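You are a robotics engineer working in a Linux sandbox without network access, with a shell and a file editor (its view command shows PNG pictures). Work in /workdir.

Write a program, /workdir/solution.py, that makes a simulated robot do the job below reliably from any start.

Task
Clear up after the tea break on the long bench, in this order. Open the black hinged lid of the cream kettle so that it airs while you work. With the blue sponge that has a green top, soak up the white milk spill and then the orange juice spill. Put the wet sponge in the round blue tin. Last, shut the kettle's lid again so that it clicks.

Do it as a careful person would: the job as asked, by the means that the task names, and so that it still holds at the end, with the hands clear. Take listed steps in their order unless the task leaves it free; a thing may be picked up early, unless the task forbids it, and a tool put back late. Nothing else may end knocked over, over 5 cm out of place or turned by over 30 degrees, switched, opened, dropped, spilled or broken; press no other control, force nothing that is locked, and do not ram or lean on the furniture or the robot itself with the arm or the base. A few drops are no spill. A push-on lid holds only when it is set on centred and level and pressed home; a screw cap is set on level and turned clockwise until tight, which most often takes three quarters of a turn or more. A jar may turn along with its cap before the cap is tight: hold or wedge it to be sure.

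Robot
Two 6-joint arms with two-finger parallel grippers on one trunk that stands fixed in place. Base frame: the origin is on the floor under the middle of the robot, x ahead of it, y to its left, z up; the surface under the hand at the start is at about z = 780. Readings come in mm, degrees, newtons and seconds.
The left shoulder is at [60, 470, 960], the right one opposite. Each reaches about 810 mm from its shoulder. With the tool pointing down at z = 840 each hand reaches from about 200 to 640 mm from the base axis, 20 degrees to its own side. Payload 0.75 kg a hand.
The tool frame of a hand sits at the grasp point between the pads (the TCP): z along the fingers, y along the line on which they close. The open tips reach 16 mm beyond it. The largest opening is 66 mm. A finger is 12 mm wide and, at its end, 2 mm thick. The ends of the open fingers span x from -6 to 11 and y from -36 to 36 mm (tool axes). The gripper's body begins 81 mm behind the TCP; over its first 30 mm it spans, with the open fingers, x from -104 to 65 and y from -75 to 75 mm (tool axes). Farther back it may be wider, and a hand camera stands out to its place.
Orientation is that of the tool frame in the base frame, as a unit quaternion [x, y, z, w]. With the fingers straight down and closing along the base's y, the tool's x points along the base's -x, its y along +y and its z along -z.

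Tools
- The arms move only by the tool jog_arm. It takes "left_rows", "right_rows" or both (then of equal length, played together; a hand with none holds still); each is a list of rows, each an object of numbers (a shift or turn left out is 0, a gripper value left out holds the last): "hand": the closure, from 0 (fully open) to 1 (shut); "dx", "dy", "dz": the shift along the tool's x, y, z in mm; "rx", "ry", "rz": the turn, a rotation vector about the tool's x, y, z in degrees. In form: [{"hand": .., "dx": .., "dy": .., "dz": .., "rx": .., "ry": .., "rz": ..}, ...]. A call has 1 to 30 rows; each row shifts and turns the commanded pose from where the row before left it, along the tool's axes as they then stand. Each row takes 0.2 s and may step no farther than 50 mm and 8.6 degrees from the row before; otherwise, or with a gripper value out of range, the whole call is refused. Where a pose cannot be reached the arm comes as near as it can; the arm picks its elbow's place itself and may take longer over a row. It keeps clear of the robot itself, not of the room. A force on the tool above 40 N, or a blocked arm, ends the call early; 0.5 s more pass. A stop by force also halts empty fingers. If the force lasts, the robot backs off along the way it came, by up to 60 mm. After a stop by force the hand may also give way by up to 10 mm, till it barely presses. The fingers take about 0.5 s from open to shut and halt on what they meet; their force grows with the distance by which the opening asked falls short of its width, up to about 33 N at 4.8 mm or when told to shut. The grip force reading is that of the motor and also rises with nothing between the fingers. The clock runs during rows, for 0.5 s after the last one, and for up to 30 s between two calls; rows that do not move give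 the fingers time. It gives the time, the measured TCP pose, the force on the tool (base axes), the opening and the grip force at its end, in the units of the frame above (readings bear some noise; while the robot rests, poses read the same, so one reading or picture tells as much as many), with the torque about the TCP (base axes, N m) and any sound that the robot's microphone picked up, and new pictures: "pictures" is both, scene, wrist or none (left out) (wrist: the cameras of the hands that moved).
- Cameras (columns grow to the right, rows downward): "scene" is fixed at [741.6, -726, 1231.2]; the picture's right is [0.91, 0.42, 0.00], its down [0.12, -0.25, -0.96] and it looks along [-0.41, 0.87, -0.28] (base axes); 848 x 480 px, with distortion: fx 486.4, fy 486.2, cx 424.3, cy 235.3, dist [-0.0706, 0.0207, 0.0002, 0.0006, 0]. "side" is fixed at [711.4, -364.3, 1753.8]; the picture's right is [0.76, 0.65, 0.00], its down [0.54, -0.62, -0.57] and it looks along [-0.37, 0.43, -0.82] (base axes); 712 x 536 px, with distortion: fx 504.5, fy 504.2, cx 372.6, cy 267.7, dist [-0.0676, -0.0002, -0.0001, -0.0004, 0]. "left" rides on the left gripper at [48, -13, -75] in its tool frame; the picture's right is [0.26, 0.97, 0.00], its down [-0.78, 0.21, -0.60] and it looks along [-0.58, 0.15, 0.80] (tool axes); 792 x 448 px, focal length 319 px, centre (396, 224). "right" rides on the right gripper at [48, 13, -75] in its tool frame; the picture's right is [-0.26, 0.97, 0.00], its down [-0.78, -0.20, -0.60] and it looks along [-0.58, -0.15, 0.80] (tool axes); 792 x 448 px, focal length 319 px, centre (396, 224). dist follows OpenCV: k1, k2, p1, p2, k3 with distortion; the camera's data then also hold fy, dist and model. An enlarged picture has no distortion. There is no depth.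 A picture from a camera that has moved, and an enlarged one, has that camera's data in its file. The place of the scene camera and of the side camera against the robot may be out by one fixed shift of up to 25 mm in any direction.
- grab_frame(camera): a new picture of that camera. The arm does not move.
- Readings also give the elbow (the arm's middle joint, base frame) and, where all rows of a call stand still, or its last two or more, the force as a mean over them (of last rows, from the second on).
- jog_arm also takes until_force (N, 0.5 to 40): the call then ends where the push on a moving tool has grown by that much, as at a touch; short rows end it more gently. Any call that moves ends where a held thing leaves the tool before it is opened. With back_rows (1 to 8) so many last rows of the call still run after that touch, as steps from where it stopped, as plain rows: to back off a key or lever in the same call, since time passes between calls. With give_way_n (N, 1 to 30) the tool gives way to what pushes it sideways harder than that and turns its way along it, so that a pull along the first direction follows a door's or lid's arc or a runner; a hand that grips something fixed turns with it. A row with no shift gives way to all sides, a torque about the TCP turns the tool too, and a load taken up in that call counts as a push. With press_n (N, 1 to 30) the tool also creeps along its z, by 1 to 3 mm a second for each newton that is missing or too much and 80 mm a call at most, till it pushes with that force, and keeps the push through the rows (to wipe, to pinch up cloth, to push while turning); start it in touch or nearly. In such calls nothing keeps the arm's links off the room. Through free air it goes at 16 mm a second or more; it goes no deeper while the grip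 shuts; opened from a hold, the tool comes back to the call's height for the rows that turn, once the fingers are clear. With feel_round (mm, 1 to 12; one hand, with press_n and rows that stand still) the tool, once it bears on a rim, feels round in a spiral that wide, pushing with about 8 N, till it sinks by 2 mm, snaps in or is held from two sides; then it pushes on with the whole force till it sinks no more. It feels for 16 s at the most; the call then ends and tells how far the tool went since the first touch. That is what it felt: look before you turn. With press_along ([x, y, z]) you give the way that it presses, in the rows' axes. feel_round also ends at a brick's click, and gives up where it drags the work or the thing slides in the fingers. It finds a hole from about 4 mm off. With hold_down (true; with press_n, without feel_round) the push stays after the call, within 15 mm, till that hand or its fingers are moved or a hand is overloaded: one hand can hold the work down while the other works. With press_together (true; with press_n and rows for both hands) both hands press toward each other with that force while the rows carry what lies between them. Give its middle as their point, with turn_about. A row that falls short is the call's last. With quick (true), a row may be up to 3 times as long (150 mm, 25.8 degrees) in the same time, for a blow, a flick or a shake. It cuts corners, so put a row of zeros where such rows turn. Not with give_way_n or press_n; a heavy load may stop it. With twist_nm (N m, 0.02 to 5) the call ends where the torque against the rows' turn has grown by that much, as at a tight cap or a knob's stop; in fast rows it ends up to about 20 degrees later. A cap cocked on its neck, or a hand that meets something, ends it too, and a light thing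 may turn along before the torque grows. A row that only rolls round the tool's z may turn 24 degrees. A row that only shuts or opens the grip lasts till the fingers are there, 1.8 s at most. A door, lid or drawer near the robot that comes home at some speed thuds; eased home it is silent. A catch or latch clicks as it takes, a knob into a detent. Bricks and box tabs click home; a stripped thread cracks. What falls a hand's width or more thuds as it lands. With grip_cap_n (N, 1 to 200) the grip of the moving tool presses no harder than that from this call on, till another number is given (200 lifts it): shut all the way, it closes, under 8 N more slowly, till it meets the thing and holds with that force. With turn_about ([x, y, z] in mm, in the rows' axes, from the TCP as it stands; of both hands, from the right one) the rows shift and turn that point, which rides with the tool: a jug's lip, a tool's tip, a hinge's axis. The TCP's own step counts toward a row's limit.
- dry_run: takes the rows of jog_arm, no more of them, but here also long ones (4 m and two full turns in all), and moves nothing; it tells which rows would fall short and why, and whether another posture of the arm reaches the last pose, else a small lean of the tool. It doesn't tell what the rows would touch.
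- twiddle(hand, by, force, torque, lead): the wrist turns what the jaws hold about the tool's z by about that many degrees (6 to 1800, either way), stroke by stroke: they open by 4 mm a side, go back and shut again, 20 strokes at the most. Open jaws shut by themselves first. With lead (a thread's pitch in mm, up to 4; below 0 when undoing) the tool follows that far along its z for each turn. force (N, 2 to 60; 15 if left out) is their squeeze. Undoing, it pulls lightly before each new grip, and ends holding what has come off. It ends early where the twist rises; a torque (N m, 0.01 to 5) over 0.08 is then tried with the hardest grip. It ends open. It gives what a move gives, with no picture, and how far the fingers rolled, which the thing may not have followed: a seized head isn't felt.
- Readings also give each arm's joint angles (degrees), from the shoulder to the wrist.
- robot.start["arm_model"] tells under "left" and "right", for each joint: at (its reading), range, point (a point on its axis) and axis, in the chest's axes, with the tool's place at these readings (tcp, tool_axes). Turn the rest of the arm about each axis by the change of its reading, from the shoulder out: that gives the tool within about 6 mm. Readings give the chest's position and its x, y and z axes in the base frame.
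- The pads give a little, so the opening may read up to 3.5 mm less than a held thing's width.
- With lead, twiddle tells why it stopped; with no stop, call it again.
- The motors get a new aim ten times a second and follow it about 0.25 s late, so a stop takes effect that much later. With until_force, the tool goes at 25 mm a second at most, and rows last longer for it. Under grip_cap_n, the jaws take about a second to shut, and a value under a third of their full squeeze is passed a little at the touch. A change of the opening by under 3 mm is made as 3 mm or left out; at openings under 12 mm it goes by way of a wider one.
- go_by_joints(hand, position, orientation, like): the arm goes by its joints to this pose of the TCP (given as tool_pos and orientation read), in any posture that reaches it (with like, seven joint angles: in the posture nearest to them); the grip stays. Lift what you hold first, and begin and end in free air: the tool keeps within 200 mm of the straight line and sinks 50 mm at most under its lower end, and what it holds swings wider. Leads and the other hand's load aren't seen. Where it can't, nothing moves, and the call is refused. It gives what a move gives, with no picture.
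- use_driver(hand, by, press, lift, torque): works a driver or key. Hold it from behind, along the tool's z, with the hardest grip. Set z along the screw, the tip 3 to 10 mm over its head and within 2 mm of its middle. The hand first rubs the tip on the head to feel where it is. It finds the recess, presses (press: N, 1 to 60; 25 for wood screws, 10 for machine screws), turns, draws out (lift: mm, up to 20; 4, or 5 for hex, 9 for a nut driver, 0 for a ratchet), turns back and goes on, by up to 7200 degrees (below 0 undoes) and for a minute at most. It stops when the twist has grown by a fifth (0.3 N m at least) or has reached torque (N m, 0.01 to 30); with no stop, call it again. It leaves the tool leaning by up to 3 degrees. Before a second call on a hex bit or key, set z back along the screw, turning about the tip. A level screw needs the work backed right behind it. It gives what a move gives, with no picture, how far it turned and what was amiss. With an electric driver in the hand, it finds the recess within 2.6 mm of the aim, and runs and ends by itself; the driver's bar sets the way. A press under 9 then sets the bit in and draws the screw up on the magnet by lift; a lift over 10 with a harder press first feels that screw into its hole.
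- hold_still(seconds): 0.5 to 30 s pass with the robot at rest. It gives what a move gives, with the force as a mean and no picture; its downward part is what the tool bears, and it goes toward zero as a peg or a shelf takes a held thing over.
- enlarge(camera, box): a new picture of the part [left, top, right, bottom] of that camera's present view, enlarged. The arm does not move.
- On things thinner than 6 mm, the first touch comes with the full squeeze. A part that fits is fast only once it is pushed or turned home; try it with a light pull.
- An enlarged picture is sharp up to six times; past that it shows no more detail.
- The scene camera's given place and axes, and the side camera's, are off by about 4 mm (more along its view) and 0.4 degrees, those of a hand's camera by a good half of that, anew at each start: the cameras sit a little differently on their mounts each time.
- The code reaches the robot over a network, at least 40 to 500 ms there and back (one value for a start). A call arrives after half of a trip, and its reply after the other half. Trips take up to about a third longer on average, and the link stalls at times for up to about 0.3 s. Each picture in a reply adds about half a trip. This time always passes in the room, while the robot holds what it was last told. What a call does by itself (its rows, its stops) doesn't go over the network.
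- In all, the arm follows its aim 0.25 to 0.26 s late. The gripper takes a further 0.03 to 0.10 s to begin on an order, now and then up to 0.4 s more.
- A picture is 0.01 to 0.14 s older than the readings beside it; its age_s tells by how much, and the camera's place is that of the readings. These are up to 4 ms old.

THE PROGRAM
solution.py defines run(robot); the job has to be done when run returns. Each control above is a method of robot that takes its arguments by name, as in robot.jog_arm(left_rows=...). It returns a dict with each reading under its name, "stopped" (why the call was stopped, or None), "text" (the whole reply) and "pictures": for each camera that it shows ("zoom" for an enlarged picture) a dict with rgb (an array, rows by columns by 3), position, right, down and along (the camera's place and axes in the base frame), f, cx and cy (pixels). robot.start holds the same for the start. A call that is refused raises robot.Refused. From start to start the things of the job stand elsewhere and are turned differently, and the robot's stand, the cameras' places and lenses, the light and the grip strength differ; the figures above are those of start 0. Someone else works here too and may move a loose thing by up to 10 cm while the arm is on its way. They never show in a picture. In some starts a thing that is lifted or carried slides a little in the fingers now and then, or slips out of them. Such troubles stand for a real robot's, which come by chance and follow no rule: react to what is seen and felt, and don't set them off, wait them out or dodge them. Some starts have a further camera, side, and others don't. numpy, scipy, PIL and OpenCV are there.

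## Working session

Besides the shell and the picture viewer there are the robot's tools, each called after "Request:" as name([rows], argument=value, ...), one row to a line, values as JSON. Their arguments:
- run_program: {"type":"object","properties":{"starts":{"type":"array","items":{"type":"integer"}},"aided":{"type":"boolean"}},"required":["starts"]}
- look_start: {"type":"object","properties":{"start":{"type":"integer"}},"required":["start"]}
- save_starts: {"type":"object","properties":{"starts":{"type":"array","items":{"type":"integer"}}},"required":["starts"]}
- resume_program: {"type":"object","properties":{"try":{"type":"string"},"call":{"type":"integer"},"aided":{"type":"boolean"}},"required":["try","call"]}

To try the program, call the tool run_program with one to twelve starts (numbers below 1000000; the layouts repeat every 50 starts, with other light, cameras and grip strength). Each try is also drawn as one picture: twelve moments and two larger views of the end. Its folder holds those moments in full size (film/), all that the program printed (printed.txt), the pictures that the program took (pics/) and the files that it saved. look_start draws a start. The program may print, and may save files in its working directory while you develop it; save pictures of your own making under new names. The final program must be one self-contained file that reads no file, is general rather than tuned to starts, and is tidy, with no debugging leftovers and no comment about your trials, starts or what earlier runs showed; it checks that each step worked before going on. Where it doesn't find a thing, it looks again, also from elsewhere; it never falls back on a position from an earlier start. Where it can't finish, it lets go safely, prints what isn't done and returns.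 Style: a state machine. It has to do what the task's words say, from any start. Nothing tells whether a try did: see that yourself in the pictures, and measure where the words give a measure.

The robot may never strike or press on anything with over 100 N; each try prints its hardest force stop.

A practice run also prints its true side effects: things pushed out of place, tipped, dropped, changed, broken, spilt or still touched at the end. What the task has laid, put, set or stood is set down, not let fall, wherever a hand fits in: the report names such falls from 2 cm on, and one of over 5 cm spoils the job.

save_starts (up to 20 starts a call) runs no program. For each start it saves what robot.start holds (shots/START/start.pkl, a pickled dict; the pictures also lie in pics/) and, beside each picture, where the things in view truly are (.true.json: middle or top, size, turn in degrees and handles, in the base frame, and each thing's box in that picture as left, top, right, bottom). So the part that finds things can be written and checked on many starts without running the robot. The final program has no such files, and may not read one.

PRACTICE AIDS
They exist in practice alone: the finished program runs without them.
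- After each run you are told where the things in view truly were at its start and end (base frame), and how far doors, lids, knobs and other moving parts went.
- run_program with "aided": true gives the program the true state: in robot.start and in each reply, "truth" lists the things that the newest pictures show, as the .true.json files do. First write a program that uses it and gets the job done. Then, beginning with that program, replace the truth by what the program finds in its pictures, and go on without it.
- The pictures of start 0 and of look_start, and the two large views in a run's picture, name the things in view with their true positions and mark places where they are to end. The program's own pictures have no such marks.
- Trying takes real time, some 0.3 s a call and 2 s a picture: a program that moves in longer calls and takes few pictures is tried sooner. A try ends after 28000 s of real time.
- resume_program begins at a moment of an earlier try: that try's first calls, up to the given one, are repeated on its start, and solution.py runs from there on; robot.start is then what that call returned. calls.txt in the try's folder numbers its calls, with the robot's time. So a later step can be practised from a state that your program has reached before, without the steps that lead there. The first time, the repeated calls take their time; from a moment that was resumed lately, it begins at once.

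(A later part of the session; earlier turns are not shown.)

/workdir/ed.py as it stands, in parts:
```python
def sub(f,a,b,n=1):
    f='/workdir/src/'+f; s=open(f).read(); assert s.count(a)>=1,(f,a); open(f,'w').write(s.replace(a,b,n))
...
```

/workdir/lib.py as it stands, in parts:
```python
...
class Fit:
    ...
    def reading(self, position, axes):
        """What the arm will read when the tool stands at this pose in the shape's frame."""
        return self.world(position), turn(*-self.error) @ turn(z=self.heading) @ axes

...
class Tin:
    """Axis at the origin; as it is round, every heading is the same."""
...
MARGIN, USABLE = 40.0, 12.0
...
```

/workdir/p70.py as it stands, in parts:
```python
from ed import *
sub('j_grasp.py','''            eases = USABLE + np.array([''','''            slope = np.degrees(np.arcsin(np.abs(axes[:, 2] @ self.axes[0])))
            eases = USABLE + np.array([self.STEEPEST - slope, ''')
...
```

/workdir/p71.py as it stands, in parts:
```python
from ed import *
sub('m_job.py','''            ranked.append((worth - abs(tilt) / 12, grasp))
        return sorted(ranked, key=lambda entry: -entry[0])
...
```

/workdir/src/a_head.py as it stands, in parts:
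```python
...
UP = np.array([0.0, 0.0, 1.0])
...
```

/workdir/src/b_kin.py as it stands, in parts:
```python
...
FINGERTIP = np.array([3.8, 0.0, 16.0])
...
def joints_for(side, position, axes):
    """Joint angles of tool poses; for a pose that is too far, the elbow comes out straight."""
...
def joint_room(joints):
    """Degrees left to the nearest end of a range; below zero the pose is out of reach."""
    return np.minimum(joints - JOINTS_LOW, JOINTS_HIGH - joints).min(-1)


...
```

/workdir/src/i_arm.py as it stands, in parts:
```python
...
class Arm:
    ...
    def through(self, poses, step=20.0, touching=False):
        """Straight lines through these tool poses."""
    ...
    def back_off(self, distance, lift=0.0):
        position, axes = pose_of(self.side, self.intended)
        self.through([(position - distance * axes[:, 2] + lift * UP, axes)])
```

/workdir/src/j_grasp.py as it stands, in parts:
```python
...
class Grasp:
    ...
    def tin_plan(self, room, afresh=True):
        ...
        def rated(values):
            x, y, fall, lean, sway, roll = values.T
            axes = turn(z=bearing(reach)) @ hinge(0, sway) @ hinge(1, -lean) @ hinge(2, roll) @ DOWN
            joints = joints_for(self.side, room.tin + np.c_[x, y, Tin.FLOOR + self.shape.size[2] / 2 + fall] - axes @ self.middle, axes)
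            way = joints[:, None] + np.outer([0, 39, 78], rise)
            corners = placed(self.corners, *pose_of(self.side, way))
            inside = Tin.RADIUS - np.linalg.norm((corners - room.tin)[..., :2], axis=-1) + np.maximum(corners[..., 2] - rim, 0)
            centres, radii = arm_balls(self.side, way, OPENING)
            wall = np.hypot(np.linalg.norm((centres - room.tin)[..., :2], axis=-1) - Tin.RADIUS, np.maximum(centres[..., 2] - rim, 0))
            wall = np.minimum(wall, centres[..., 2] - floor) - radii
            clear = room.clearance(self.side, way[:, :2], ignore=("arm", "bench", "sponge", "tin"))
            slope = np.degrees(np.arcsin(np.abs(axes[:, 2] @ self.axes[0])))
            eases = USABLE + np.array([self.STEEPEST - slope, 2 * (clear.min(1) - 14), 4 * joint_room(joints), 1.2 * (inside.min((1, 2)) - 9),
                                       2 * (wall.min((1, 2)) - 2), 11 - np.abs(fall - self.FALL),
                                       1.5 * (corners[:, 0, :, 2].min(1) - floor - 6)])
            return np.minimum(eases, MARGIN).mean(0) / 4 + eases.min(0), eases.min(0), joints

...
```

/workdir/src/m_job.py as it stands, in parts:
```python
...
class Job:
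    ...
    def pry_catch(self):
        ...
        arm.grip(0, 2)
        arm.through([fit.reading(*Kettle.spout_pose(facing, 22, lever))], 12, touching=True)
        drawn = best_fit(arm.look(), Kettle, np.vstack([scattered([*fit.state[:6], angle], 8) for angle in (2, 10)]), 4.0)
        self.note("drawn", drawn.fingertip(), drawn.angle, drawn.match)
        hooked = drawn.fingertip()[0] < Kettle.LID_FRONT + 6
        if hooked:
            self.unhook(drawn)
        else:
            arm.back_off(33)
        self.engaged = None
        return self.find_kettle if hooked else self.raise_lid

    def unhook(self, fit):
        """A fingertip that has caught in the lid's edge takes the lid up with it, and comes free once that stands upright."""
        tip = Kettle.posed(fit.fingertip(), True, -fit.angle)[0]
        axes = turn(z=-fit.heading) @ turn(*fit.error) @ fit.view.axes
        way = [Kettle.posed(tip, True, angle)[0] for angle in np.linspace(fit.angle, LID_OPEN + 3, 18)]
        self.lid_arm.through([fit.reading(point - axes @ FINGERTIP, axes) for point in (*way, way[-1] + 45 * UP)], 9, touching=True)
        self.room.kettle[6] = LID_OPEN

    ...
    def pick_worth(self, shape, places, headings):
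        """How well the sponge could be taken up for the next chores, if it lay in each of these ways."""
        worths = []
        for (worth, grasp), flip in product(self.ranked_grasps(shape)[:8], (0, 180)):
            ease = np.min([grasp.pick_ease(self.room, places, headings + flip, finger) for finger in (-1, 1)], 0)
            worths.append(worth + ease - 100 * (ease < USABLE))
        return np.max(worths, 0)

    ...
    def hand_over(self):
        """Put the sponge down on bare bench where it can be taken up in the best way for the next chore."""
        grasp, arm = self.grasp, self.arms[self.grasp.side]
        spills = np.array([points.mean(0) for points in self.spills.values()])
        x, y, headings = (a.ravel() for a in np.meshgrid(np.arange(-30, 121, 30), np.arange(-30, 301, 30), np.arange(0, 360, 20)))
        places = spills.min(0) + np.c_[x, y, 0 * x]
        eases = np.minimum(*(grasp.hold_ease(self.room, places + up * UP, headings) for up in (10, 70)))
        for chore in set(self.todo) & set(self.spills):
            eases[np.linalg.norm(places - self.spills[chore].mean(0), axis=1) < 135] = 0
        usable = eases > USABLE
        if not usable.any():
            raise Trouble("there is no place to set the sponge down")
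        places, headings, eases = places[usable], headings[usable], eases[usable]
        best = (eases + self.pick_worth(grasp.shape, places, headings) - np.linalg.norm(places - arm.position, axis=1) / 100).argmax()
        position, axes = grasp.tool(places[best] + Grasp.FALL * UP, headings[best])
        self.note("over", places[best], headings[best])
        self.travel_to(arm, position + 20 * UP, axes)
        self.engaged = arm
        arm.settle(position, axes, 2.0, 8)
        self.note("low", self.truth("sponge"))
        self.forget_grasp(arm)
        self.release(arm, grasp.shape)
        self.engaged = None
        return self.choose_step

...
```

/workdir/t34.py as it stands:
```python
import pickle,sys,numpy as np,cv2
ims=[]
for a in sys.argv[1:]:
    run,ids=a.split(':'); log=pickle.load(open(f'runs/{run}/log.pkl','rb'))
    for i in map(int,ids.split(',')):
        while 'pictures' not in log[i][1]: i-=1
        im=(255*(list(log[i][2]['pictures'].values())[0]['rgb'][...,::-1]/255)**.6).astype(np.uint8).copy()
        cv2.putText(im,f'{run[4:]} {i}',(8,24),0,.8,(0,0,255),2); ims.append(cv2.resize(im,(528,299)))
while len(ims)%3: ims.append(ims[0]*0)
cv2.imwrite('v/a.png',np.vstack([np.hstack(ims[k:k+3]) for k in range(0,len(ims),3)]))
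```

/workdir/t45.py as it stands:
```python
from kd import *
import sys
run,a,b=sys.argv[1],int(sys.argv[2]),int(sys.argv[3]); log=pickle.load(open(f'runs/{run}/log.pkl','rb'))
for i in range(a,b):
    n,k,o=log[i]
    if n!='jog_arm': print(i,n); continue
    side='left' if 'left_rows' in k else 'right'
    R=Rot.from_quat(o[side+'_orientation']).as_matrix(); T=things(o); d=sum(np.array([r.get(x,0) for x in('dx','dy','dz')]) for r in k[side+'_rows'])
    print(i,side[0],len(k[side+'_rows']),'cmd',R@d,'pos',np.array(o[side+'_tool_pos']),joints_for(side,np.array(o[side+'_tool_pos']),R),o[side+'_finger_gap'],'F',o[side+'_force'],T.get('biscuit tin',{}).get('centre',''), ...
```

```bash
cd /workdir && python t34.py 045_start355:7,9,15,21,24,29 && python t45.py 045_start355 8 22 | cut -c1-220; cat src/i_arm.py
```

```text
8 r 6 cmd [  7.7 -15.5 -16.4] pos [331.9 -94.8 984.1] [ 61.7  32.8  59.8 -18.5 103.1  56.8] 0.0 F [12.2, 24.7, 6.3]   
9 r 1 cmd [0. 0. 0.] pos [332.1 -95.1 984. ] [ 61.7  32.6  60.  -18.4 102.9  56.8] 0.0 F [10.4, 21.7, 4.8]   
10 r 1 cmd [0. 0. 0.] pos [331.9 -96.  985.3] [ 61.7  32.6  59.9 -18.6 103.2  56.9] 2.3 F [-4.7, -8.8, -2.9]   
11 r 4 cmd [ -0.7   3.7 -12.9] pos [332.1 -95.6 985.7] [ 62.2  34.9  56.7 -20.2 106.8  56.4] 2.8 F [-12.4, -23.9, -3.4]   
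12 r 2 cmd [-0.3  1.   1.3] pos [331.6 -92.8 991.5] [ 62.9  37.2  52.3 -22.  110.9  55.9] 9.7 F [-9.6, -17.4, 3.3]   
13 r 2 cmd [0. 0. 0.] pos [331.4 -92.5 985.7] [ 62.9  37.8  52.5 -21.9 110.8  55.6] 0.0 F [0.6, 1.8, 6.3]   
14 r 4 cmd [-4.1 10.8 21.1] pos [ 328.9  -82.1 1004.4] [ 63.6  41.   43.3 -22.5 116.9  53.7] 0.0 F [-13.2, -28.4, -9.3]   
15 r 1 cmd [0. 0. 0.] pos [ 328.9  -81.9 1004.6] [ 63.6  41.   43.3 -22.6 116.9  53.8] 0.0 F [-12.0, -26.8, -8.8]   
16 r 2 cmd [-5.2 13.4 26.4] pos [ 324.2  -71.1 1027.5] [ 64.5  46.4  28.8 -24.4 125.7  50.5] 0.0 F [-13.9, -29.4, -11.3]   
17 r 5 cmd [-3.7 -9.8 44.6] pos [ 321.9  -76.3 1056.5] [ 64.5  42.1  30.2 -24.2 124.9  50.9] 0.0 F [8.4, 16.6, 2.0]   
18 go_by_joints
19 r 16 cmd [-102.1 -114.3  136.4] pos [ 301.7 -138.6 1238.2] [ 52.3   1.7  56.2   3.3  96.2 139.8] 0.0 F [9.9, 13.2, 16.2]   
20 r 1 cmd [0. 0. 0.] pos [ 302.  -138.8 1238.1] [ 52.2   1.6  56.4   3.3  96.  139.8] 66.0 F [1.5, 2.2, 4.3]   
21 r 1 cmd [0. 0. 0.] pos [ 302.  -138.8 1238.1] [ 52.2   1.6  56.4   3.3  96.  139.8] 66.0 F [2.4, 2.4, 2.8]   


# ---------------------------------------------------------------- moving an arm

class Arm:
    """Turns joint paths into rows, leading each joint by the slack that its friction takes up."""
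    SLACK = np.array([0.18, 0.98, 0.52, 0.15, 0.3, 0.2])
    BIAS, MOST_BIAS = np.array([0.0, -0.3, 0.0, 0.0, -0.1, 0.0]), 2.5

    def __init__(self, robot, side):
        self.robot, self.side = robot, side
        self.camera = Camera(side)
        self.offsets, self.bias = np.zeros(6), self.BIAS
        self.load = ()
        self.sounds, self.bumps = [], 0
        self.read(robot.start)
        self.aim_here()

    joints = property(lambda self: self.motors + self.offsets)
    intended = property(lambda self: self.course + self.offsets)
    position = property(lambda self: pose_of(self.side, self.joints)[0])
    axes = property(lambda self: pose_of(self.side, self.joints)[1])

    def balls(self):
        return arm_balls(self.side, self.joints, self.gap, self.load)

    def read(self, reply):
        axes = Rotation.from_quat(reply[f"{self.side}_orientation"]).as_matrix()
        self.motors = joints_for(self.side, np.array(reply[f"{self.side}_tool_pos"], float), axes)
        self.gap, self.posture = reply[f"{self.side}_finger_gap"], list(reply[f"{self.side}_joint angles"])
        self.sounds.append(str(reply.get("heard", "")))

    def heard(self, word):
        return any(word in sound for sound in self.sounds)

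    def aim_here(self):
        self.aim, self.course, self.lead = pose_of(self.side, self.motors), self.motors, np.zeros(6)
        self.adrift = False

    def regain_aim(self):
        """Rows are relative, so after a command that fell short the aim has to be set anew, in free air."""
        if self.adrift or np.abs(self.bias).max() >= self.MOST_BIAS:
            self.adrift, self.bias = False, self.BIAS
            position, axes = pose_of(self.side, self.motors)
            reply = self.robot.go_by_joints(hand=self.side, position=position.tolist(), like=self.posture,
                                            orientation=Rotation.from_matrix(axes).as_quat().tolist())
            self.aim_here()
            self.read(reply)

    def jog(self, rows, **options):
        reply = self.robot.jog_arm(**{f"{self.side}_rows": rows}, **options)
        self.read(reply)
        if reply["stopped"] or "commanded pose is now the measured" in reply["text"]:
            self.aim_here()
        self.adrift |= "out of reach" in reply["text"]
        return reply

    def grip(self, gap, rows=1, **options):
        """Open or shut the fingers where they are."""
        self.jog([{"hand": float(np.clip(1 - gap / OPENING, 0, 1))}] * rows, **options)

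    def look(self):
        rgb = self.jog([{"dx": 0.0}], pictures="wrist")["pictures"][self.side]["rgb"]
        if self.gap > OPENING - 0.5 and self.camera.pictures < 3:
            self.camera.calibrate(rgb)
        return View(self, rgb)

    def play(self, joints):
        """The least and the most lead at which the joints stay put; the shoulder sags and sticks more as it leans out."""
        sag = joints * [0, -0.01, 0, 0, 0, 0]
        return self.bias - self.SLACK + 2.35 * sag, self.bias + self.SLACK + 0.97 * sag

    def follow(self, path, step=38.0, touching=False):
        """Run along a joint path. In a stretched arm friction alone can set off a force stop, so it goes on while it gains ground."""
        path = np.array(path)
        for retry in range(8):
            before = self.motors
            stopped = self.run_along(path, step, touching)
            if not stopped:
                return
            stretched = "force" in stopped and self.motors[2] < 48
            if not stretched or retry and np.abs(self.motors - before).max() < 0.5:
                break
            path = path[np.linalg.norm(path - self.joints, axis=1).argmin():]
        self.bumps += 0.5 if stretched else "force" in stopped or "blocked" in stopped
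        raise Trouble(f"the {self.side} arm {stopped}")

    def run_along(self, path, step, touching):
        """Why the arm was stopped on this path, if it was. Clear of contact, what is left over corrects the later leads."""
        commands = [joints_for(self.side, *self.aim)]
        for target in path - self.offsets:
            count = int(np.abs(target - self.course).max()) + 1
            for joints in np.linspace(self.course, target, count + 1)[1:]:
                self.lead = np.clip(self.lead + 8 * (joints - self.course), *self.play(joints))
                self.course = joints
                commands.append(joints + self.lead)
        aims = self.row_ends(np.array(commands), step)
        for first in range(0, len(aims), 30):
            rows = []
            for position, axes in aims[first:first + 30]:
                move = np.r_[(position - self.aim[0]) @ self.aim[1], turn_vector(self.aim[1].T @ axes)]
                rows.append(dict(zip(("dx", "dy", "dz", "rx", "ry", "rz"), move.tolist())))
                self.aim = position, axes
            stopped = self.jog(rows)["stopped"]
            if stopped:
                return stopped
        if not touching:
            self.bias = np.clip(self.bias + 0.6 * (self.course - self.motors), -self.MOST_BIAS, self.MOST_BIAS)
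            self.course, self.lead = self.motors, commands[-1] - self.motors
        return None

    def row_ends(self, commands, step):
        """Poses along the commanded joint path, a row apart and closer together toward its end."""
        positions, axes = pose_of(self.side, commands)
        turns = np.degrees(Rotation.from_matrix(np.swapaxes(axes[:-1], 1, 2) @ axes[1:]).magnitude())
        shifts = np.linalg.norm(np.diff(positions, axis=0), axis=1)
        effort = np.r_[0, np.cumsum(np.maximum(shifts / step, turns / min(7.5, step / 3)) + 1e-6)]
        marks = np.linspace(0, effort[-1], int(effort[-1]) + 2)[1:]
        if len(marks) > 2:
            marks = np.insert(marks, -1, marks[-1] - marks[0] / 3)
        return list(zip(*pose_of(self.side, np.stack([np.interp(marks, effort, q) for q in commands.T], 1))))

    def through(self, poses, step=20.0, touching=False):
        """Straight lines through these tool poses."""
        position, axes = pose_of(self.side, self.intended)
        path = []
        for end, end_axes in poses:
            swing = turn_vector(end_axes @ axes.T)
            count = int(max(np.linalg.norm(end - position) / 10, np.linalg.norm(swing) / 3)) + 1
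            path += [joints_for(self.side, position + share * (end - position), turn(*swing * share) @ axes)
                     for share in np.linspace(0, 1, count + 1)[1:]]
            position, axes = end, end_axes
        if joint_room(np.array(path)).min() < min(joint_room(self.intended), 0) - 7:
            raise Trouble(f"the {self.side} arm does not reach that far")
        self.follow(path, step, touching)

    def settle(self, position, axes, tolerance=1.0, step=20.0):
        """Go straight to a pose in free air and correct until the readings agree with it."""
        for _ in range(4):
            self.through([(position, axes)], step)
            if np.linalg.norm(self.position - position) < tolerance:
                break

    def hoist(self, height, rise, step=10.0):
        """Bring the tool to this height by so much of the joints' `rise` per millimetre."""
        self.follow([self.intended + (height - self.position[2]) * rise], step)

    def back_off(self, distance, lift=0.0):
        position, axes = pose_of(self.side, self.intended)
        self.through([(position - distance * axes[:, 2] + lift * UP, axes)])
```

View /workdir/v/a.png

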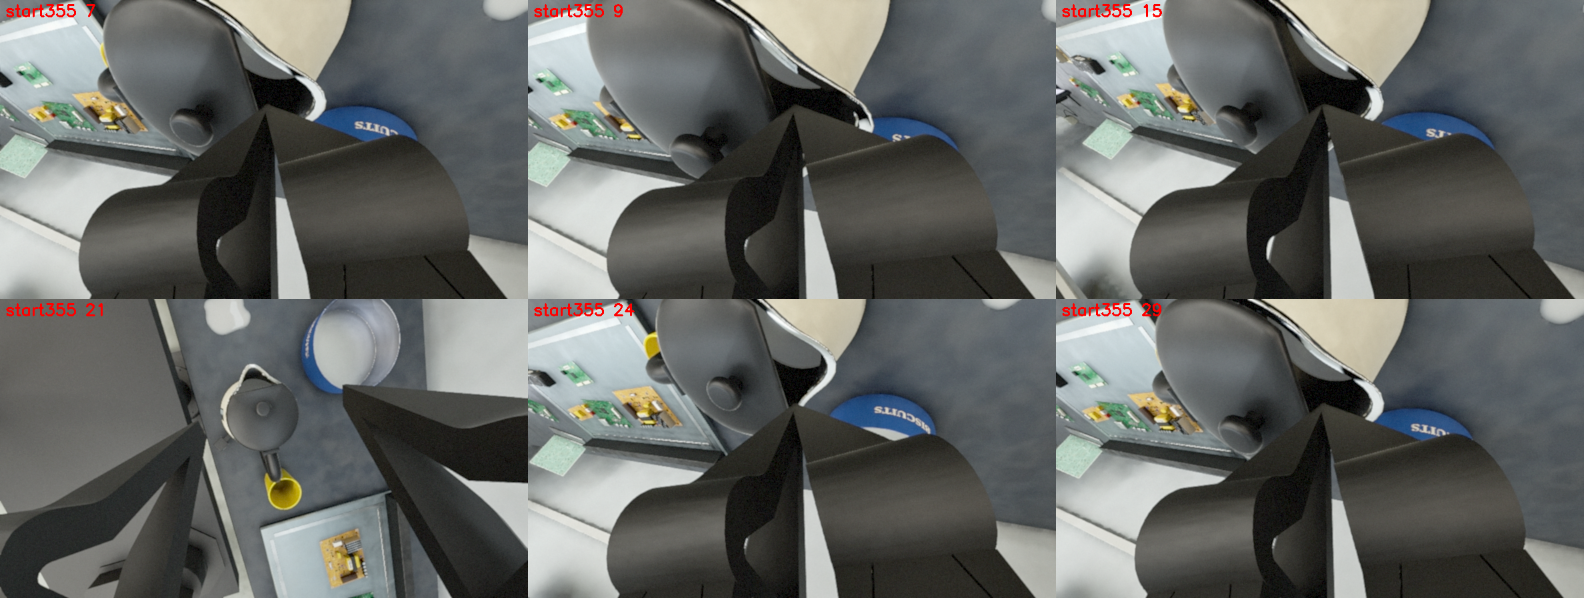

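```bash
cd /workdir && ls runs/045_start378; cat runs/045_start378/printed.txt; cat src/h_room.py
```

```text
calls.txt
film
film.png
fits.txt
log.pkl
notes.txt
pics
printed.txt
solution.py
All done.


# ---------------------------------------------------------------- clearance and routes

MARGIN, USABLE = 40.0, 12.0
PLATE_EDGE, PLATE_TOP = 185.0, 832.0
CLUTTER = 120.0


def ball_gaps(centres, others, radii):
    """Distance from each centre to the nearest of the other balls."""
    squares = (centres ** 2).sum(-1)[..., None] + (others ** 2).sum(-1) - 2 * centres @ others.T
    return (np.sqrt(np.maximum(squares, 0)) - radii).min(-1)


def corner_gap(a, b):
    """Distance from the quadrant where both coordinates are negative."""
    return np.hypot(np.maximum(a, 0), np.maximum(b, 0)) + np.minimum(np.maximum(a, b), 0)


def frames(first, toward):
    """Right-handed axes whose first one is given and whose second one is square to `toward`."""
    second = unit(np.cross(toward, first))
    return np.stack([first, second, np.cross(first, second)], -1)


class Room:
    """What has been seen so far, and how far an arm keeps from it."""

    def __init__(self, arms):
        self.arms = arms
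        self.kettle = None
        self.tin = None
        self.cabinet = None
        self.sponge = None
        self.keep_dry = []
        self.front = 0.0

    def other(self, side):
        return self.arms[SIDES[side == "left"]]

    def screens(self, side, ignore=()):
        """Balls of what can stand between this arm's camera and the bench."""
        balls = [self.other(side).balls()]
        if self.kettle is not None and "kettle" not in ignore:
            balls.append(Kettle.balls(self.kettle[:3], self.kettle[3], self.kettle[6]))
        if self.tin is not None and "tin" not in ignore:
            balls.append(Tin.balls(self.tin))
        return np.vstack([centres for centres, _ in balls]), np.concatenate([radii for _, radii in balls])

    def clearance(self, side, joints, gap=OPENING, load=(), ignore=()):
        centres, radii = arm_balls(side, joints, gap, load)
        x, y, z = np.moveaxis(centres, -1, 0)
        gaps = [z - BENCH + (MARGIN if "bench" in ignore else MARGIN / 2), corner_gap(x - PLATE_EDGE, z - PLATE_TOP)]
        if self.kettle is not None:
            origin, heading, angle = self.kettle[:3], self.kettle[3], self.kettle[6]
            ahead = (centres - origin) @ turn(z=heading)[:, 0]
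            gaps.append(corner_gap(ahead + 130, z - BENCH - CLUTTER))
            if "kettle" not in ignore:
                gaps.append(ball_gaps(centres, *Kettle.balls(origin, heading, angle)))
        if self.tin is not None and "tin" not in ignore:
            gaps.append(corner_gap(np.hypot(x - self.tin[0], y - self.tin[1]) - Tin.RADIUS, z - BENCH - Tin.HEIGHT))
        if self.cabinet is not None:
            gaps.append(corner_gap(self.cabinet[0] - x, self.cabinet[1] - y) - 10 * self.arms[side].bumps)
        if self.sponge is not None and "sponge" not in ignore:
            gaps.append(corner_gap(np.hypot(x - self.sponge[0], y - self.sponge[1]) - 50, z - BENCH - 32) + MARGIN / 2)
        if "arm" not in ignore:
            gaps.append(ball_gaps(centres, *self.other(side).balls()) - MARGIN / 4)
        return (np.min(gaps, 0) - radii).min(-1)

    def ease(self, side, joints, gap=OPENING, load=(), ignore=("arm", "bench", "sponge")):
        """Clearance and reach as one figure; from USABLE up a pose will do."""
        ease = np.minimum(USABLE + 3 * joint_room(joints), MARGIN)
        reached = ease > 0
        ease[reached] = np.minimum(ease[reached], self.clearance(side, joints[reached], gap, load, ignore))
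        return ease

    def vantage(self, arm, points, extras=None, ignore=(), farthest=400, elsewhere=False):
        """Joints from which the arm's camera shows these points, and as many of the extras as it can."""
        count, middle = 5000, points.mean(0)
        eyes = RANDOM.uniform([170, -560, 1150], [farthest, 560, 1340], (count, 3)) + SHOULDERS[arm.side] * [0, 1, 0]
        rays = unit(arm.camera.rays(RANDOM.uniform([280, 60], [510, 200], (count, 2))))
        axes = frames(unit(middle - eyes), RANDOM.normal(size=(count, 3))) @ np.swapaxes(frames(rays, UP), 1, 2)
        joints = np.vstack([joints_for(arm.side, eyes - axes @ arm.camera.lens, axes), arm.joints])
        joints = joints[(joint_room(joints) > 3) & (pose_of(arm.side, joints)[0][:, 2] > 1080)][-500:]
        position, axes = pose_of(arm.side, joints)
        eyes = position + axes @ arm.camera.lens
        hidden = arm.camera.fingers(PICTURE, OPENING)
        centres, radii = self.screens(arm.side, ignore)

        def seen(targets):
            uv = arm.camera.pixels((targets - position[:, None]) @ axes)
            u, v = np.moveaxis(np.clip(uv, 10, np.array(PICTURE[::-1]) - 10), -1, 0)
            framed = (u == uv[..., 0]) & (v == uv[..., 1]) & ~hidden[v.astype(int), u.astype(int)]
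            if self.cabinet is not None and "cabinet" not in ignore:
                share = (self.cabinet[0] - eyes[:, :1]) / np.maximum(targets[:, 0] - eyes[:, :1], 1)
                framed &= (share > 1) | (eyes[:, 1:2] + share * (targets[:, 1] - eyes[:, 1:2]) < self.cabinet[1] - 15)
            offsets = centres - eyes[:, None]
            along = unit(targets - eyes[:, None]) @ np.swapaxes(offsets, 1, 2)
            before = (along > 0) & (along < np.linalg.norm(targets - eyes[:, None], axis=-1)[..., None])
            return framed & ~(before & ((offsets ** 2).sum(-1)[:, None] - along ** 2 < (radii + 12) ** 2)).any(-1)

        clear = self.clearance(arm.side, joints)
        cost = (1500 * (1 - seen(points).mean(1)) + 30 * np.maximum(MARGIN + 10 - clear, 0)
                + 0.5 * np.linalg.norm(joints - arm.joints, axis=1) + 60 * (joints != arm.joints).any(1)
                + 0.5 * np.linalg.norm((eyes - middle)[:, :2], axis=1) + 30 * np.maximum(eyes[:, 0] - farthest, 0))
        if elsewhere:
            cost += 4 * np.maximum(120 - np.linalg.norm(position - arm.position, axis=1), 0)
        if extras is not None:
            cost -= 400 * seen(extras).mean(1)
        return joints[cost.argmin()]

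    def carrying_cost(self, places):
        """A load is best kept low, over the bench and off the spills that are still to be wiped."""
        cost = 1.5 * np.maximum(places[..., 2] - BENCH - 60, 0) + 0.5 * np.maximum(self.front - places[..., 0], 0) ** 2
        for spot in self.keep_dry:
            cost += 1.5 * np.maximum(120 - np.linalg.norm((places - spot)[..., :2], axis=-1), 0) ** 2
        return cost

    def route(self, side, start, goal, gap, load):
        """A short way through joint space that keeps clear, or None."""
        share = np.linspace(0, 1, 31)[:, None]
        bends = np.sin(np.pi * share * [1, 2, 3])
        straight = start + share * (goal - start)
        least = min(MARGIN / 2, *self.clearance(side, np.array([start, goal]), gap, load)) - 6

        def rated(shapes):
            paths = np.clip(straight + bends @ shapes, np.minimum(JOINTS_LOW, straight), np.maximum(JOINTS_HIGH, straight))
            clear = self.clearance(side, paths, gap, load)
            tool = pose_of(side, paths)[0]
            steps = np.linalg.norm(np.diff(tool, axis=-2), axis=-1) + np.linalg.norm(np.diff(paths, axis=-2), axis=-1)
            cost = (steps ** 2).sum(-1) ** 0.5 * 5.5 + 0.15 * (np.maximum(MARGIN - clear, 0) ** 2).sum(-1)
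            if len(load):
                cost += self.carrying_cost(tool).mean(-1)
            return cost + 200 * np.maximum(least - clear.min(-1), 0), paths, clear.min(-1)

        best = np.zeros((3, 6))
        cost, path, clear = rated(best)
        if clear >= min(MARGIN, least + 26) and not len(load):
            return path
        for spread in (25, 25, 18, 12, 12, 8, 8, 5, 5, 3, 3, 2):
            shapes = best + RANDOM.normal(size=(70, 3, 6)) * spread * RANDOM.random((70, 1, 1)) * [[1], [0.4], [0.2]]
            costs, paths, clears = rated(shapes)
            i = costs.argmin()
            if costs[i] < cost:
                best, cost, path, clear = shapes[i], costs[i], paths[i], clears[i]
        return path if clear >= least else None
```

View /workdir/runs/045_start378/film.png

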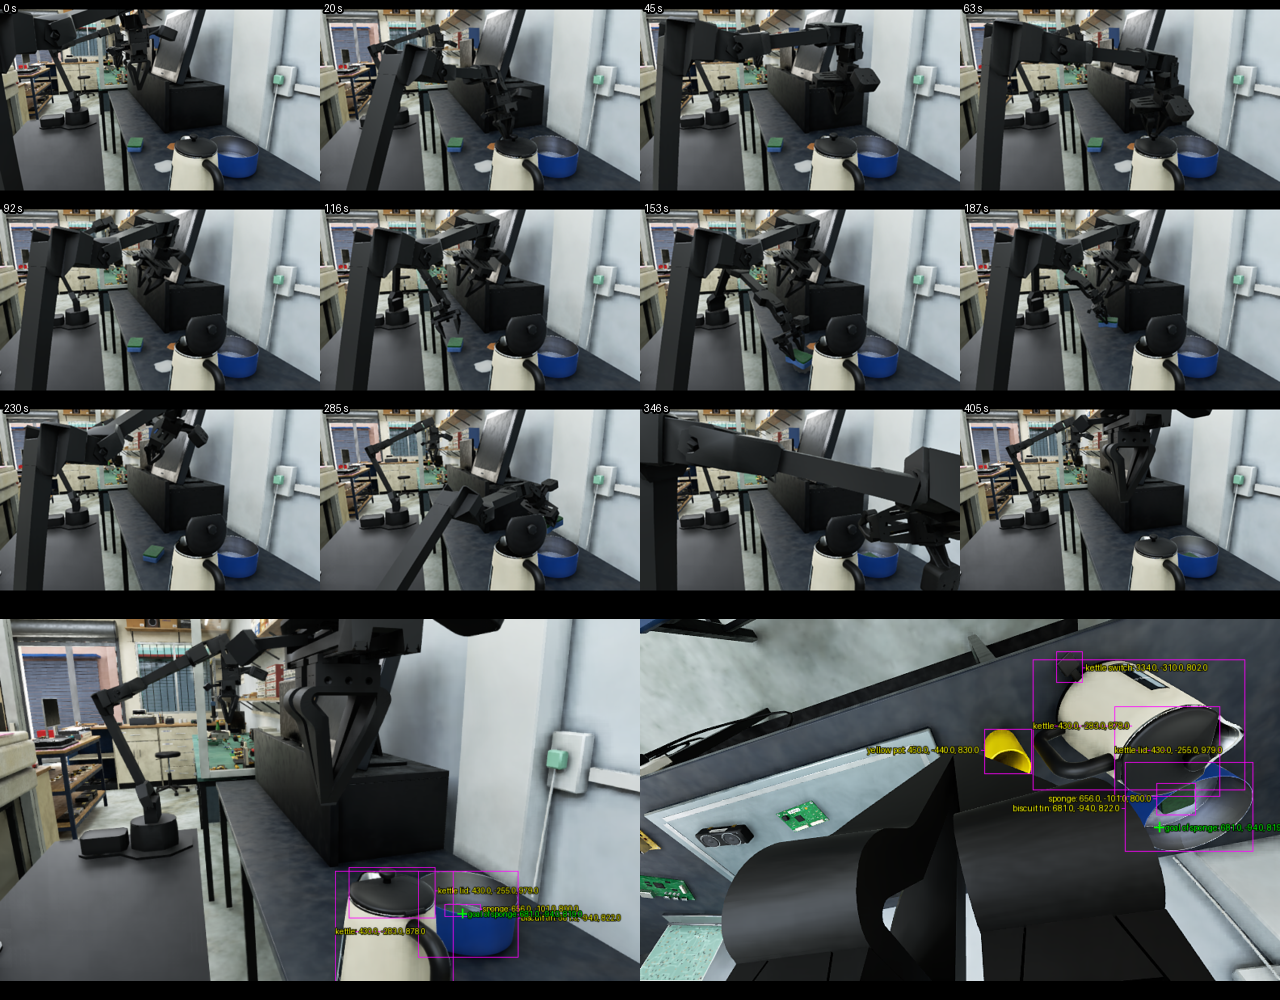

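```bash
cd /workdir && cat > p72.py <<'E'
from ed import *
sub('m_job.py','            arm.back_off(33)\n','            arm.back_off(8, 28)\n')
sub('m_job.py','''        self.lid_arm.through([fit.reading(point - axes @ FINGERTIP, axes) for point in (*way, way[-1] + 45 * UP)], 9, touching=True)
''','''        way.append(way[-1] + 45 * UP)
        self.lid_arm.through([fit.reading(point - axes @ FINGERTIP, axes) for point in way], 9, touching=True)
''')
sub('m_job.py','''        best = (eases + self.pick_worth(grasp.shape, places, headings) - np.linalg.norm(places - arm.position, axis=1) / 100).argmax()
''','''        merit = eases + self.pick_worth(grasp.shape, places, headings) - np.linalg.norm(places - arm.position, axis=1) / 100
        best = merit.argmax()
''')
sub('i_arm.py','''        """Run along a joint path. In a stretched arm friction alone can set off a force stop, so it goes on while it gains ground."""
''','''        """Run along a joint path. In a stretched arm friction alone can set off a force stop,
        so after such a stop it goes on for as long as it gains ground."""
''')
sub('j_grasp.py','''            joints = joints_for(self.side, room.tin + np.c_[x, y, Tin.FLOOR + self.shape.size[2] / 2 + fall] - axes @ self.middle, axes)
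''','''            middle = room.tin + np.c_[x, y, Tin.FLOOR + self.shape.size[2] / 2 + fall]
            joints = joints_for(self.side, middle - axes @ self.middle, axes)
''')
sub('j_grasp.py','''            wall = np.hypot(np.linalg.norm((centres - room.tin)[..., :2], axis=-1) - Tin.RADIUS, np.maximum(centres[..., 2] - rim, 0))
            wall = np.minimum(wall, centres[..., 2] - floor) - radii
''','''            out, height = np.linalg.norm((centres - room.tin)[..., :2], axis=-1), centres[..., 2]
            wall = np.minimum(np.hypot(out - Tin.RADIUS, np.maximum(height - rim, 0)), height - floor) - radii
''')
sub('j_grasp.py','''            eases = USABLE + np.array([self.STEEPEST - slope, 2 * (clear.min(1) - 14), 4 * joint_room(joints), 1.2 * (inside.min((1, 2)) - 9),
                                       2 * (wall.min((1, 2)) - 2), 11 - np.abs(fall - self.FALL),
                                       1.5 * (corners[:, 0, :, 2].min(1) - floor - 6)])
''','''            eases = USABLE + np.array([2 * (clear.min(1) - 14), 4 * joint_room(joints), self.STEEPEST - slope,
                                       1.2 * (inside.min((1, 2)) - 9), 2 * (wall.min((1, 2)) - 2),
                                       11 - np.abs(fall - self.FALL), 1.5 * (corners[:, 0, :, 2].min(1) - floor - 6)])
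''')
E
PYTHONPATH=. python p72.py; cat src/a_head.py src/b_kin.py src/c_view.py
```

```text
"""Clear up after the tea break: air the kettle, soak up the milk and the juice, put the sponge away, shut the kettle.

Things are found in the hand cameras' pictures by fitting their known shapes to edges, and the same fits calibrate the
arms. Moves are planned in joint space round balls that stand for the arms and the things. The class Job at the end
is the state machine that does the work. Lengths are in millimetres and angles in degrees.
"""
from collections import Counter
from copy import copy
from itertools import product

import cv2
import numpy as np
from scipy.ndimage import gaussian_filter, map_coordinates
from scipy.optimize import least_squares
from scipy.spatial.transform import Rotation

BENCH = 780.0
UP = np.array([0.0, 0.0, 1.0])
DOWN = np.diag([-1.0, 1.0, -1.0])
RANDOM = np.random.default_rng(0)


class Trouble(Exception):
    """A step could not be carried out as planned."""


# ---------------------------------------------------------------- geometry

def turn(x=0.0, y=0.0, z=0.0):
    """Rotation matrix of a rotation vector in degrees."""
    return Rotation.from_rotvec([x, y, z], degrees=True).as_matrix()


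def turn_vector(matrix):
    return Rotation.from_matrix(matrix).as_rotvec(degrees=True)


def unit(v):
    return v / (np.linalg.norm(v, axis=-1, keepdims=True) + 1e-9)


def bearing(v):
    return np.degrees(np.arctan2(v[1], v[0]))


def wrapped(angle, period=360.0):
    return (angle + period / 2) % period - period / 2


def tool_axes(heading, pitch=0.0):
    """Fingers down, then swung toward the heading by pitch; the camera looks toward the heading."""
    return turn(z=heading) @ turn(y=-pitch) @ DOWN


def ring(radius, z, count=72, x=0.0):
    a = np.linspace(0, 2 * np.pi, count, endpoint=False)
    return np.c_[x + radius * np.cos(a), radius * np.sin(a), np.full(count, float(z))]


def rings(profile, count=72, x=0.0):
    return np.vstack([ring(radius, z, count, x) for radius, z in profile])


def arc(radius, z, half_angle, count):
    a = np.radians(np.linspace(-half_angle, half_angle, count))
    return np.c_[radius * np.cos(a), radius * np.sin(a), np.full(count, float(z))]


def bench_grid(step):
    """Points of the bench in front of the robot."""
    x, y = np.meshgrid(np.arange(200, 820, step), np.arange(-650, 650, step))
    return np.c_[x.ravel(), y.ravel(), np.full(x.size, BENCH)]


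def peaks(places, scores, apart, count):
    """Indices of the best scores whose places lie apart from each other."""
    scores, found = scores.copy(), []
    for _ in range(count):
        found.append(scores.argmax())
        scores[np.linalg.norm(places - places[found[-1]], axis=1) < apart] = -np.inf
    return found


def on_bench(point):
    return 200 < point[0] < 820 and abs(point[1]) < 650


# ---------------------------------------------------------------- the arms' geometry

SIDES = ("left", "right")
SHOULDERS = {"left": np.array([60.0, 470.0, 960.0]), "right": np.array([60.0, -470.0, 960.0])}
UPPER_ARM, FOREARM, HAND = np.array([60.0, 0.0, 300.0]), 300.0, 199.7
# The joint ranges in use: they keep the elbow and the wrist bent.
JOINTS_LOW = np.array([-150.0, -90.0, 27.0, -165.0, 15.0, -168.0])
JOINTS_HIGH = np.array([150.0, 65.0, 168.0, 165.0, 120.0, 168.0])
# Lifting from the shoulder, with the elbow going along: where the two work against each other, friction reads as a push.
HOIST = np.array([0.0, -1.0, -0.1, 0.0, 0.0, 0.0])
OPENING = 66.0
FINGERTIP = np.array([3.8, 0.0, 16.0])

# Balls (x, y, z, radius) that fill each link, in that link's frame.
UPPER_ARM_BALLS = np.array([(0, 0, z, 28) for z in (150, 200, 250, 290)]
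                           + [(x, side * y, z, 22) for side in (-1, 1)
                              for x, y, z in ((28, 26, 245), (25, 36, 280), (52, 37, 280), (72, 34, 294))], float)
FOREARM_BALLS = np.array([(x, side * y, z, 23) for side in (-1, 1)
                          for x, y, z in ((0, 26, -15), (-7, 28, 15), (10, 28, 22), (5, 22, 55), (0, 17, 90))]
                         + [(0, 0, z, radius) for z, radius in ((125, 32), (155, 28), (185, 26), (220, 35), (260, 39), (300, 42))],
                         float)
HAND_BALLS = np.array([(0, 0, -168, 36), (0, 0, -135, 36), (-82, 0, -118, 32), (-50, 0, -130, 24), (48, 0, -75, 27)]
                      + [(x, y, -91, 23) for x in (-11, 11) for y in (-52, -26, 0, 26, 52)], float)
FINGER_BALLS = np.array([(3.8, 2, 11, 6), (3.8, 5, -3, 9), (2, 8, -19, 14), (-1, 11, -35, 18), (9, 15, -52, 22),
                         (-10, 15, -52, 22)], float)


def hinge(axis, angles):
    """Rotation matrices about a coordinate axis, for an array of angles."""
    c, s = np.cos(np.radians(angles)), np.sin(np.radians(angles))
    i, j = (axis + 1) % 3, (axis + 2) % 3
    matrix = np.zeros(np.shape(angles) + (3, 3))
    matrix[..., axis, axis], matrix[..., i, i], matrix[..., j, j] = 1, c, c
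    matrix[..., i, j], matrix[..., j, i] = -s, s
    return matrix


def placed(points, position, axes):
    """Points of a frame, in the base frame; position and axes may be stacks."""
    return position[..., None, :] + points @ np.swapaxes(axes, -1, -2)


def links(side, joints):
    """Position and axes of the upper arm, the forearm and the tool."""
    q = np.moveaxis(joints, -1, 0)
    upper = hinge(2, q[0]) @ hinge(1, q[1])
    fore = upper @ hinge(1, q[2])
    tool = fore @ hinge(2, q[3]) @ hinge(1, q[4]) @ hinge(2, q[5])
    elbow = SHOULDERS[side] + upper @ UPPER_ARM
    return (SHOULDERS[side], upper), (elbow, fore), (elbow + FOREARM * fore[..., 2] + HAND * tool[..., 2], tool)


def pose_of(side, joints):
    return links(side, joints)[2]


def joints_for(side, position, axes):
    """Joint angles of tool poses; for a pose that is too far, the elbow comes out straight."""
    wrist = position - HAND * axes[..., 2] - SHOULDERS[side]
    upper, span = np.linalg.norm(UPPER_ARM), np.linalg.norm(wrist, axis=-1)
    crank = np.arctan2(UPPER_ARM[0], UPPER_ARM[2])
    at_shoulder = np.arccos(np.clip((upper ** 2 + span ** 2 - FOREARM ** 2) / (2 * upper * span), -1, 1))
    at_elbow = np.arccos(np.clip((upper ** 2 + FOREARM ** 2 - span ** 2) / (2 * upper * FOREARM), -1, 1))
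    yaw, lift, bend = np.degrees([np.arctan2(wrist[..., 1], wrist[..., 0]),
                                  np.arccos(wrist[..., 2] / span) - at_shoulder - crank, np.pi - at_elbow + crank])
    m = np.swapaxes(hinge(2, yaw) @ hinge(1, lift + bend), -1, -2) @ axes
    twist, pitch, roll = np.degrees([np.arctan2(m[..., 1, 2], m[..., 0, 2]), np.arccos(np.clip(m[..., 2, 2], -1, 1)),
                                     np.arctan2(m[..., 2, 1], -m[..., 2, 0])])
    return np.stack(np.broadcast_arrays(yaw, lift, bend, twist, pitch, roll), -1)


def joint_room(joints):
    """Degrees left to the nearest end of a range; below zero the pose is out of reach."""
    return np.minimum(joints - JOINTS_LOW, JOINTS_HIGH - joints).min(-1)


def arm_balls(side, joints, gap, load=()):
    """Centres and radii of the balls of an arm and of what it carries."""
    finger = FINGER_BALLS + [0, gap / 2, 0, 0]
    parts = UPPER_ARM_BALLS, FOREARM_BALLS, np.vstack([HAND_BALLS, finger, finger * [1, -1, 1, 1], *load])
    centres = [placed(part[:, :3], *frame) for part, frame in zip(parts, links(side, joints))]
    return np.concatenate(centres, -2), np.concatenate([part[:, 3] for part in parts])


# ---------------------------------------------------------------- hand cameras

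PICTURE = (448, 792)
FOCAL = 319.4
CENTRE = np.array([395.5, 223.5])
LENS = np.array([47.75, 12.7, -75.3])
LENS_AXES = np.array([[-0.256, 0.9666, 0.0], [-0.7756, -0.2054, -0.5969], [-0.577, -0.1528, 0.8023]])
# Sharp edges of the open fingers, as the right camera sees them (tool frame).
FINGER_EDGES = np.array([
    [[8.54, -33.35, 16], [11.27, -41.48, 2]], [[8.13, -32.49, 16], [-0.76, -32.69, 16]],
    [[-2.13, -33.18, 16], [-8.41, -34.39, -6]], [[9.10, 34.57, 16], [13.39, 42.23, -4]],
    [[8.77, 33.52, 16], [-0.50, 33.32, 16]], [[-1.87, 33.57, 16], [-5.45, 34.15, -10]]])
# Convex parts of one finger; y counts from its pad.
FINGER_PARTS = [np.array([[x, y, z] for xs, ys, z in part for x in xs for y in ys]) for part in (
    [((-1.4, 9.1), (0, 1.5), 16), ((-13, 22), (0, 28), -46), ((-13, 22), (0, 33), -58)],
    [((15, 22), (3, 28), -41), ((15, 28), (3, 30), -46), ((15, 31), (3, 32), -52), ((15, 28), (0, 36), -66)])]


class Camera:
    """A hand camera, in its tool's frame."""

    def __init__(self, side):
        self.mirror = np.array([1.0, 1.0 if side == "right" else -1.0, 1.0])
        self.axes = LENS_AXES * self.mirror * np.array([[self.mirror[1]], [1], [1]])
        self.lens = LENS * self.mirror
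        self.evidence = [0.0] * len(FINGER_EDGES)
        self.pictures = 0

    def pixels(self, points, lens=None):
        q = (points - (self.lens if lens is None else lens)) @ self.axes.T
        return CENTRE + FOCAL * q[..., :2] / np.maximum(q[..., 2:], 1.0)

    def rays(self, uv):
        uv = np.asarray(uv, float)
        return np.concatenate([(uv - CENTRE) / FOCAL, np.ones(uv.shape[:-1] + (1,))], -1) @ self.axes

    def calibrate(self, rgb):
        """Find where the lens sits on its mount from the edges of the open fingers."""
        tone = np.log(rgb.astype(np.float32) + 12)
        gx, gy = (gaussian_filter(tone, (1, 1, 0), order=o) for o in ((0, 1, 0), (1, 0, 0)))
        edges = FINGER_EDGES * self.mirror
        for i, (a, b) in enumerate(edges):
            along = unit(self.pixels(b) - self.pixels(a))
            self.evidence[i] = self.evidence[i] + np.sqrt(np.linalg.norm(gy * along[0] - gx * along[1], axis=-1))
        lens = LENS * self.mirror
        for span, step, order in ((8, 0.8, 1), (1, 0.125, 3)):
            steps = np.arange(-span, span + 0.01, step)
            tries = lens + np.stack(np.meshgrid(steps, steps, steps), -1).reshape(-1, 3)
            score = 0
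            for evidence, (a, b) in zip(self.evidence, edges):
                uv = self.pixels(np.linspace(a, b, 14), tries[:, None])
                score = score + map_coordinates(evidence, [uv[..., 1], uv[..., 0]], order=order).mean(1)
            lens = tries[np.argmax(score)]
        self.lens = lens
        self.pictures += 1

    def fingers(self, shape, gap):
        mask = np.zeros(shape[:2], np.uint8)
        for part in FINGER_PARTS:
            for side in (1, -1):
                uv = self.pixels((part + [0, gap / 2, 0]) * [1, side, 1])
                cv2.fillConvexPoly(mask, cv2.convexHull(np.int32(np.round(uv))), 1)
        return cv2.dilate(mask, np.ones((11, 11), np.uint8)) > 0


class View:
    """One picture with the hand's pose for it. A fit may find the hand tilted further, by `error` about its TCP."""

    def __init__(self, arm, rgb):
        self.arm, self.camera, self.motors = arm, arm.camera, arm.motors
        self.position, self.axes = arm.position, arm.axes
        self.rgb = gaussian_filter(rgb.astype(np.float32), (0.8, 0.8, 0))
        self.tone = np.log(self.rgb + 12)
        self.hidden = self.camera.fingers(rgb.shape, arm.gap)
        self.hidden[:3] = self.hidden[-3:] = self.hidden[:, :3] = self.hidden[:, -3:] = True
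        red, green, blue = np.moveaxis(self.rgb, -1, 0)
        self.grey = self.rgb.mean(2)
        self.gloom = np.percentile(self.grey[~self.hidden], 35)
        self.bright = self.grey > 2.0 * self.gloom
        self.green = (green > 1.25 * red) & (green > 1.15 * blue) & (2 * green - red - blue > 24)
        self.blue = (blue > 1.9 * red + 8) & (blue > 1.3 * green)
        self.foam = self.blue | self.bright & (blue > 1.42 * red) & (blue > 1.15 * green)
        self.orange = (red > 1.2 * green) & (red > 1.5 * blue + 10) & (green < 2.7 * blue)

    def refresh(self):
        """Take up the arm's latest calibration."""
        self.position, self.axes = pose_of(self.arm.side, self.motors + self.arm.offsets)

    def behind(self, centres, radii):
        """This view less what these balls hide."""
        self.refresh()
        view, mask = copy(self), self.hidden.astype(np.uint8)
        depths = (centres - self.eye()) @ self.axes @ self.camera.axes[2]
        for uv, depth, radius in zip(self.pixels(centres), depths, radii):
            stretch = np.hypot(1, np.linalg.norm(uv - CENTRE) / FOCAL)
            if depth > radius and stretch < 2.5:
                cv2.circle(mask, np.int32(uv), int(FOCAL * stretch * radius / depth) + 2, 1, -1)
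        view.hidden = mask > 0
        return view

    def eye(self, error=(0, 0, 0)):
        return self.position + turn(*error) @ self.axes @ self.camera.lens

    def pixels(self, points, error=(0, 0, 0)):
        return self.camera.pixels((points - self.position) @ (turn(*error) @ self.axes))

    def on_level(self, uv, z):
        """Where the rays of these pixels meet the height z."""
        rays, eye = self.camera.rays(uv) @ self.axes.T, self.eye()
        return eye + rays * (z - eye[2]) / np.minimum(rays[..., 2:], -0.05)

    def at(self, image, uv):
        """Nearest pixels of an image; what lies outside the picture reads as its border."""
        height, width = self.hidden.shape
        return image[np.clip(uv[..., 1] + 0.5, 0, height - 1).astype(int),
                     np.clip(uv[..., 0] + 0.5, 0, width - 1).astype(int)]

    def shows(self, uv):
        return ~self.at(self.hidden, uv)

    def likeness(self, places, patches, error=(0, 0, 0)):
        """How well each place meets the patches: (points, mask), with the points' x axis toward the camera."""
        facing = hinge(2, bearing((self.eye(error) - places).T))
        score = 1.0
        for points, mask in patches:
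            uv = self.pixels(placed(points, places, facing), error)
            shown = self.shows(uv)
            score = score * (self.at(mask, uv) & shown).sum(1) / (shown.sum(1) + 3)
        return score
```

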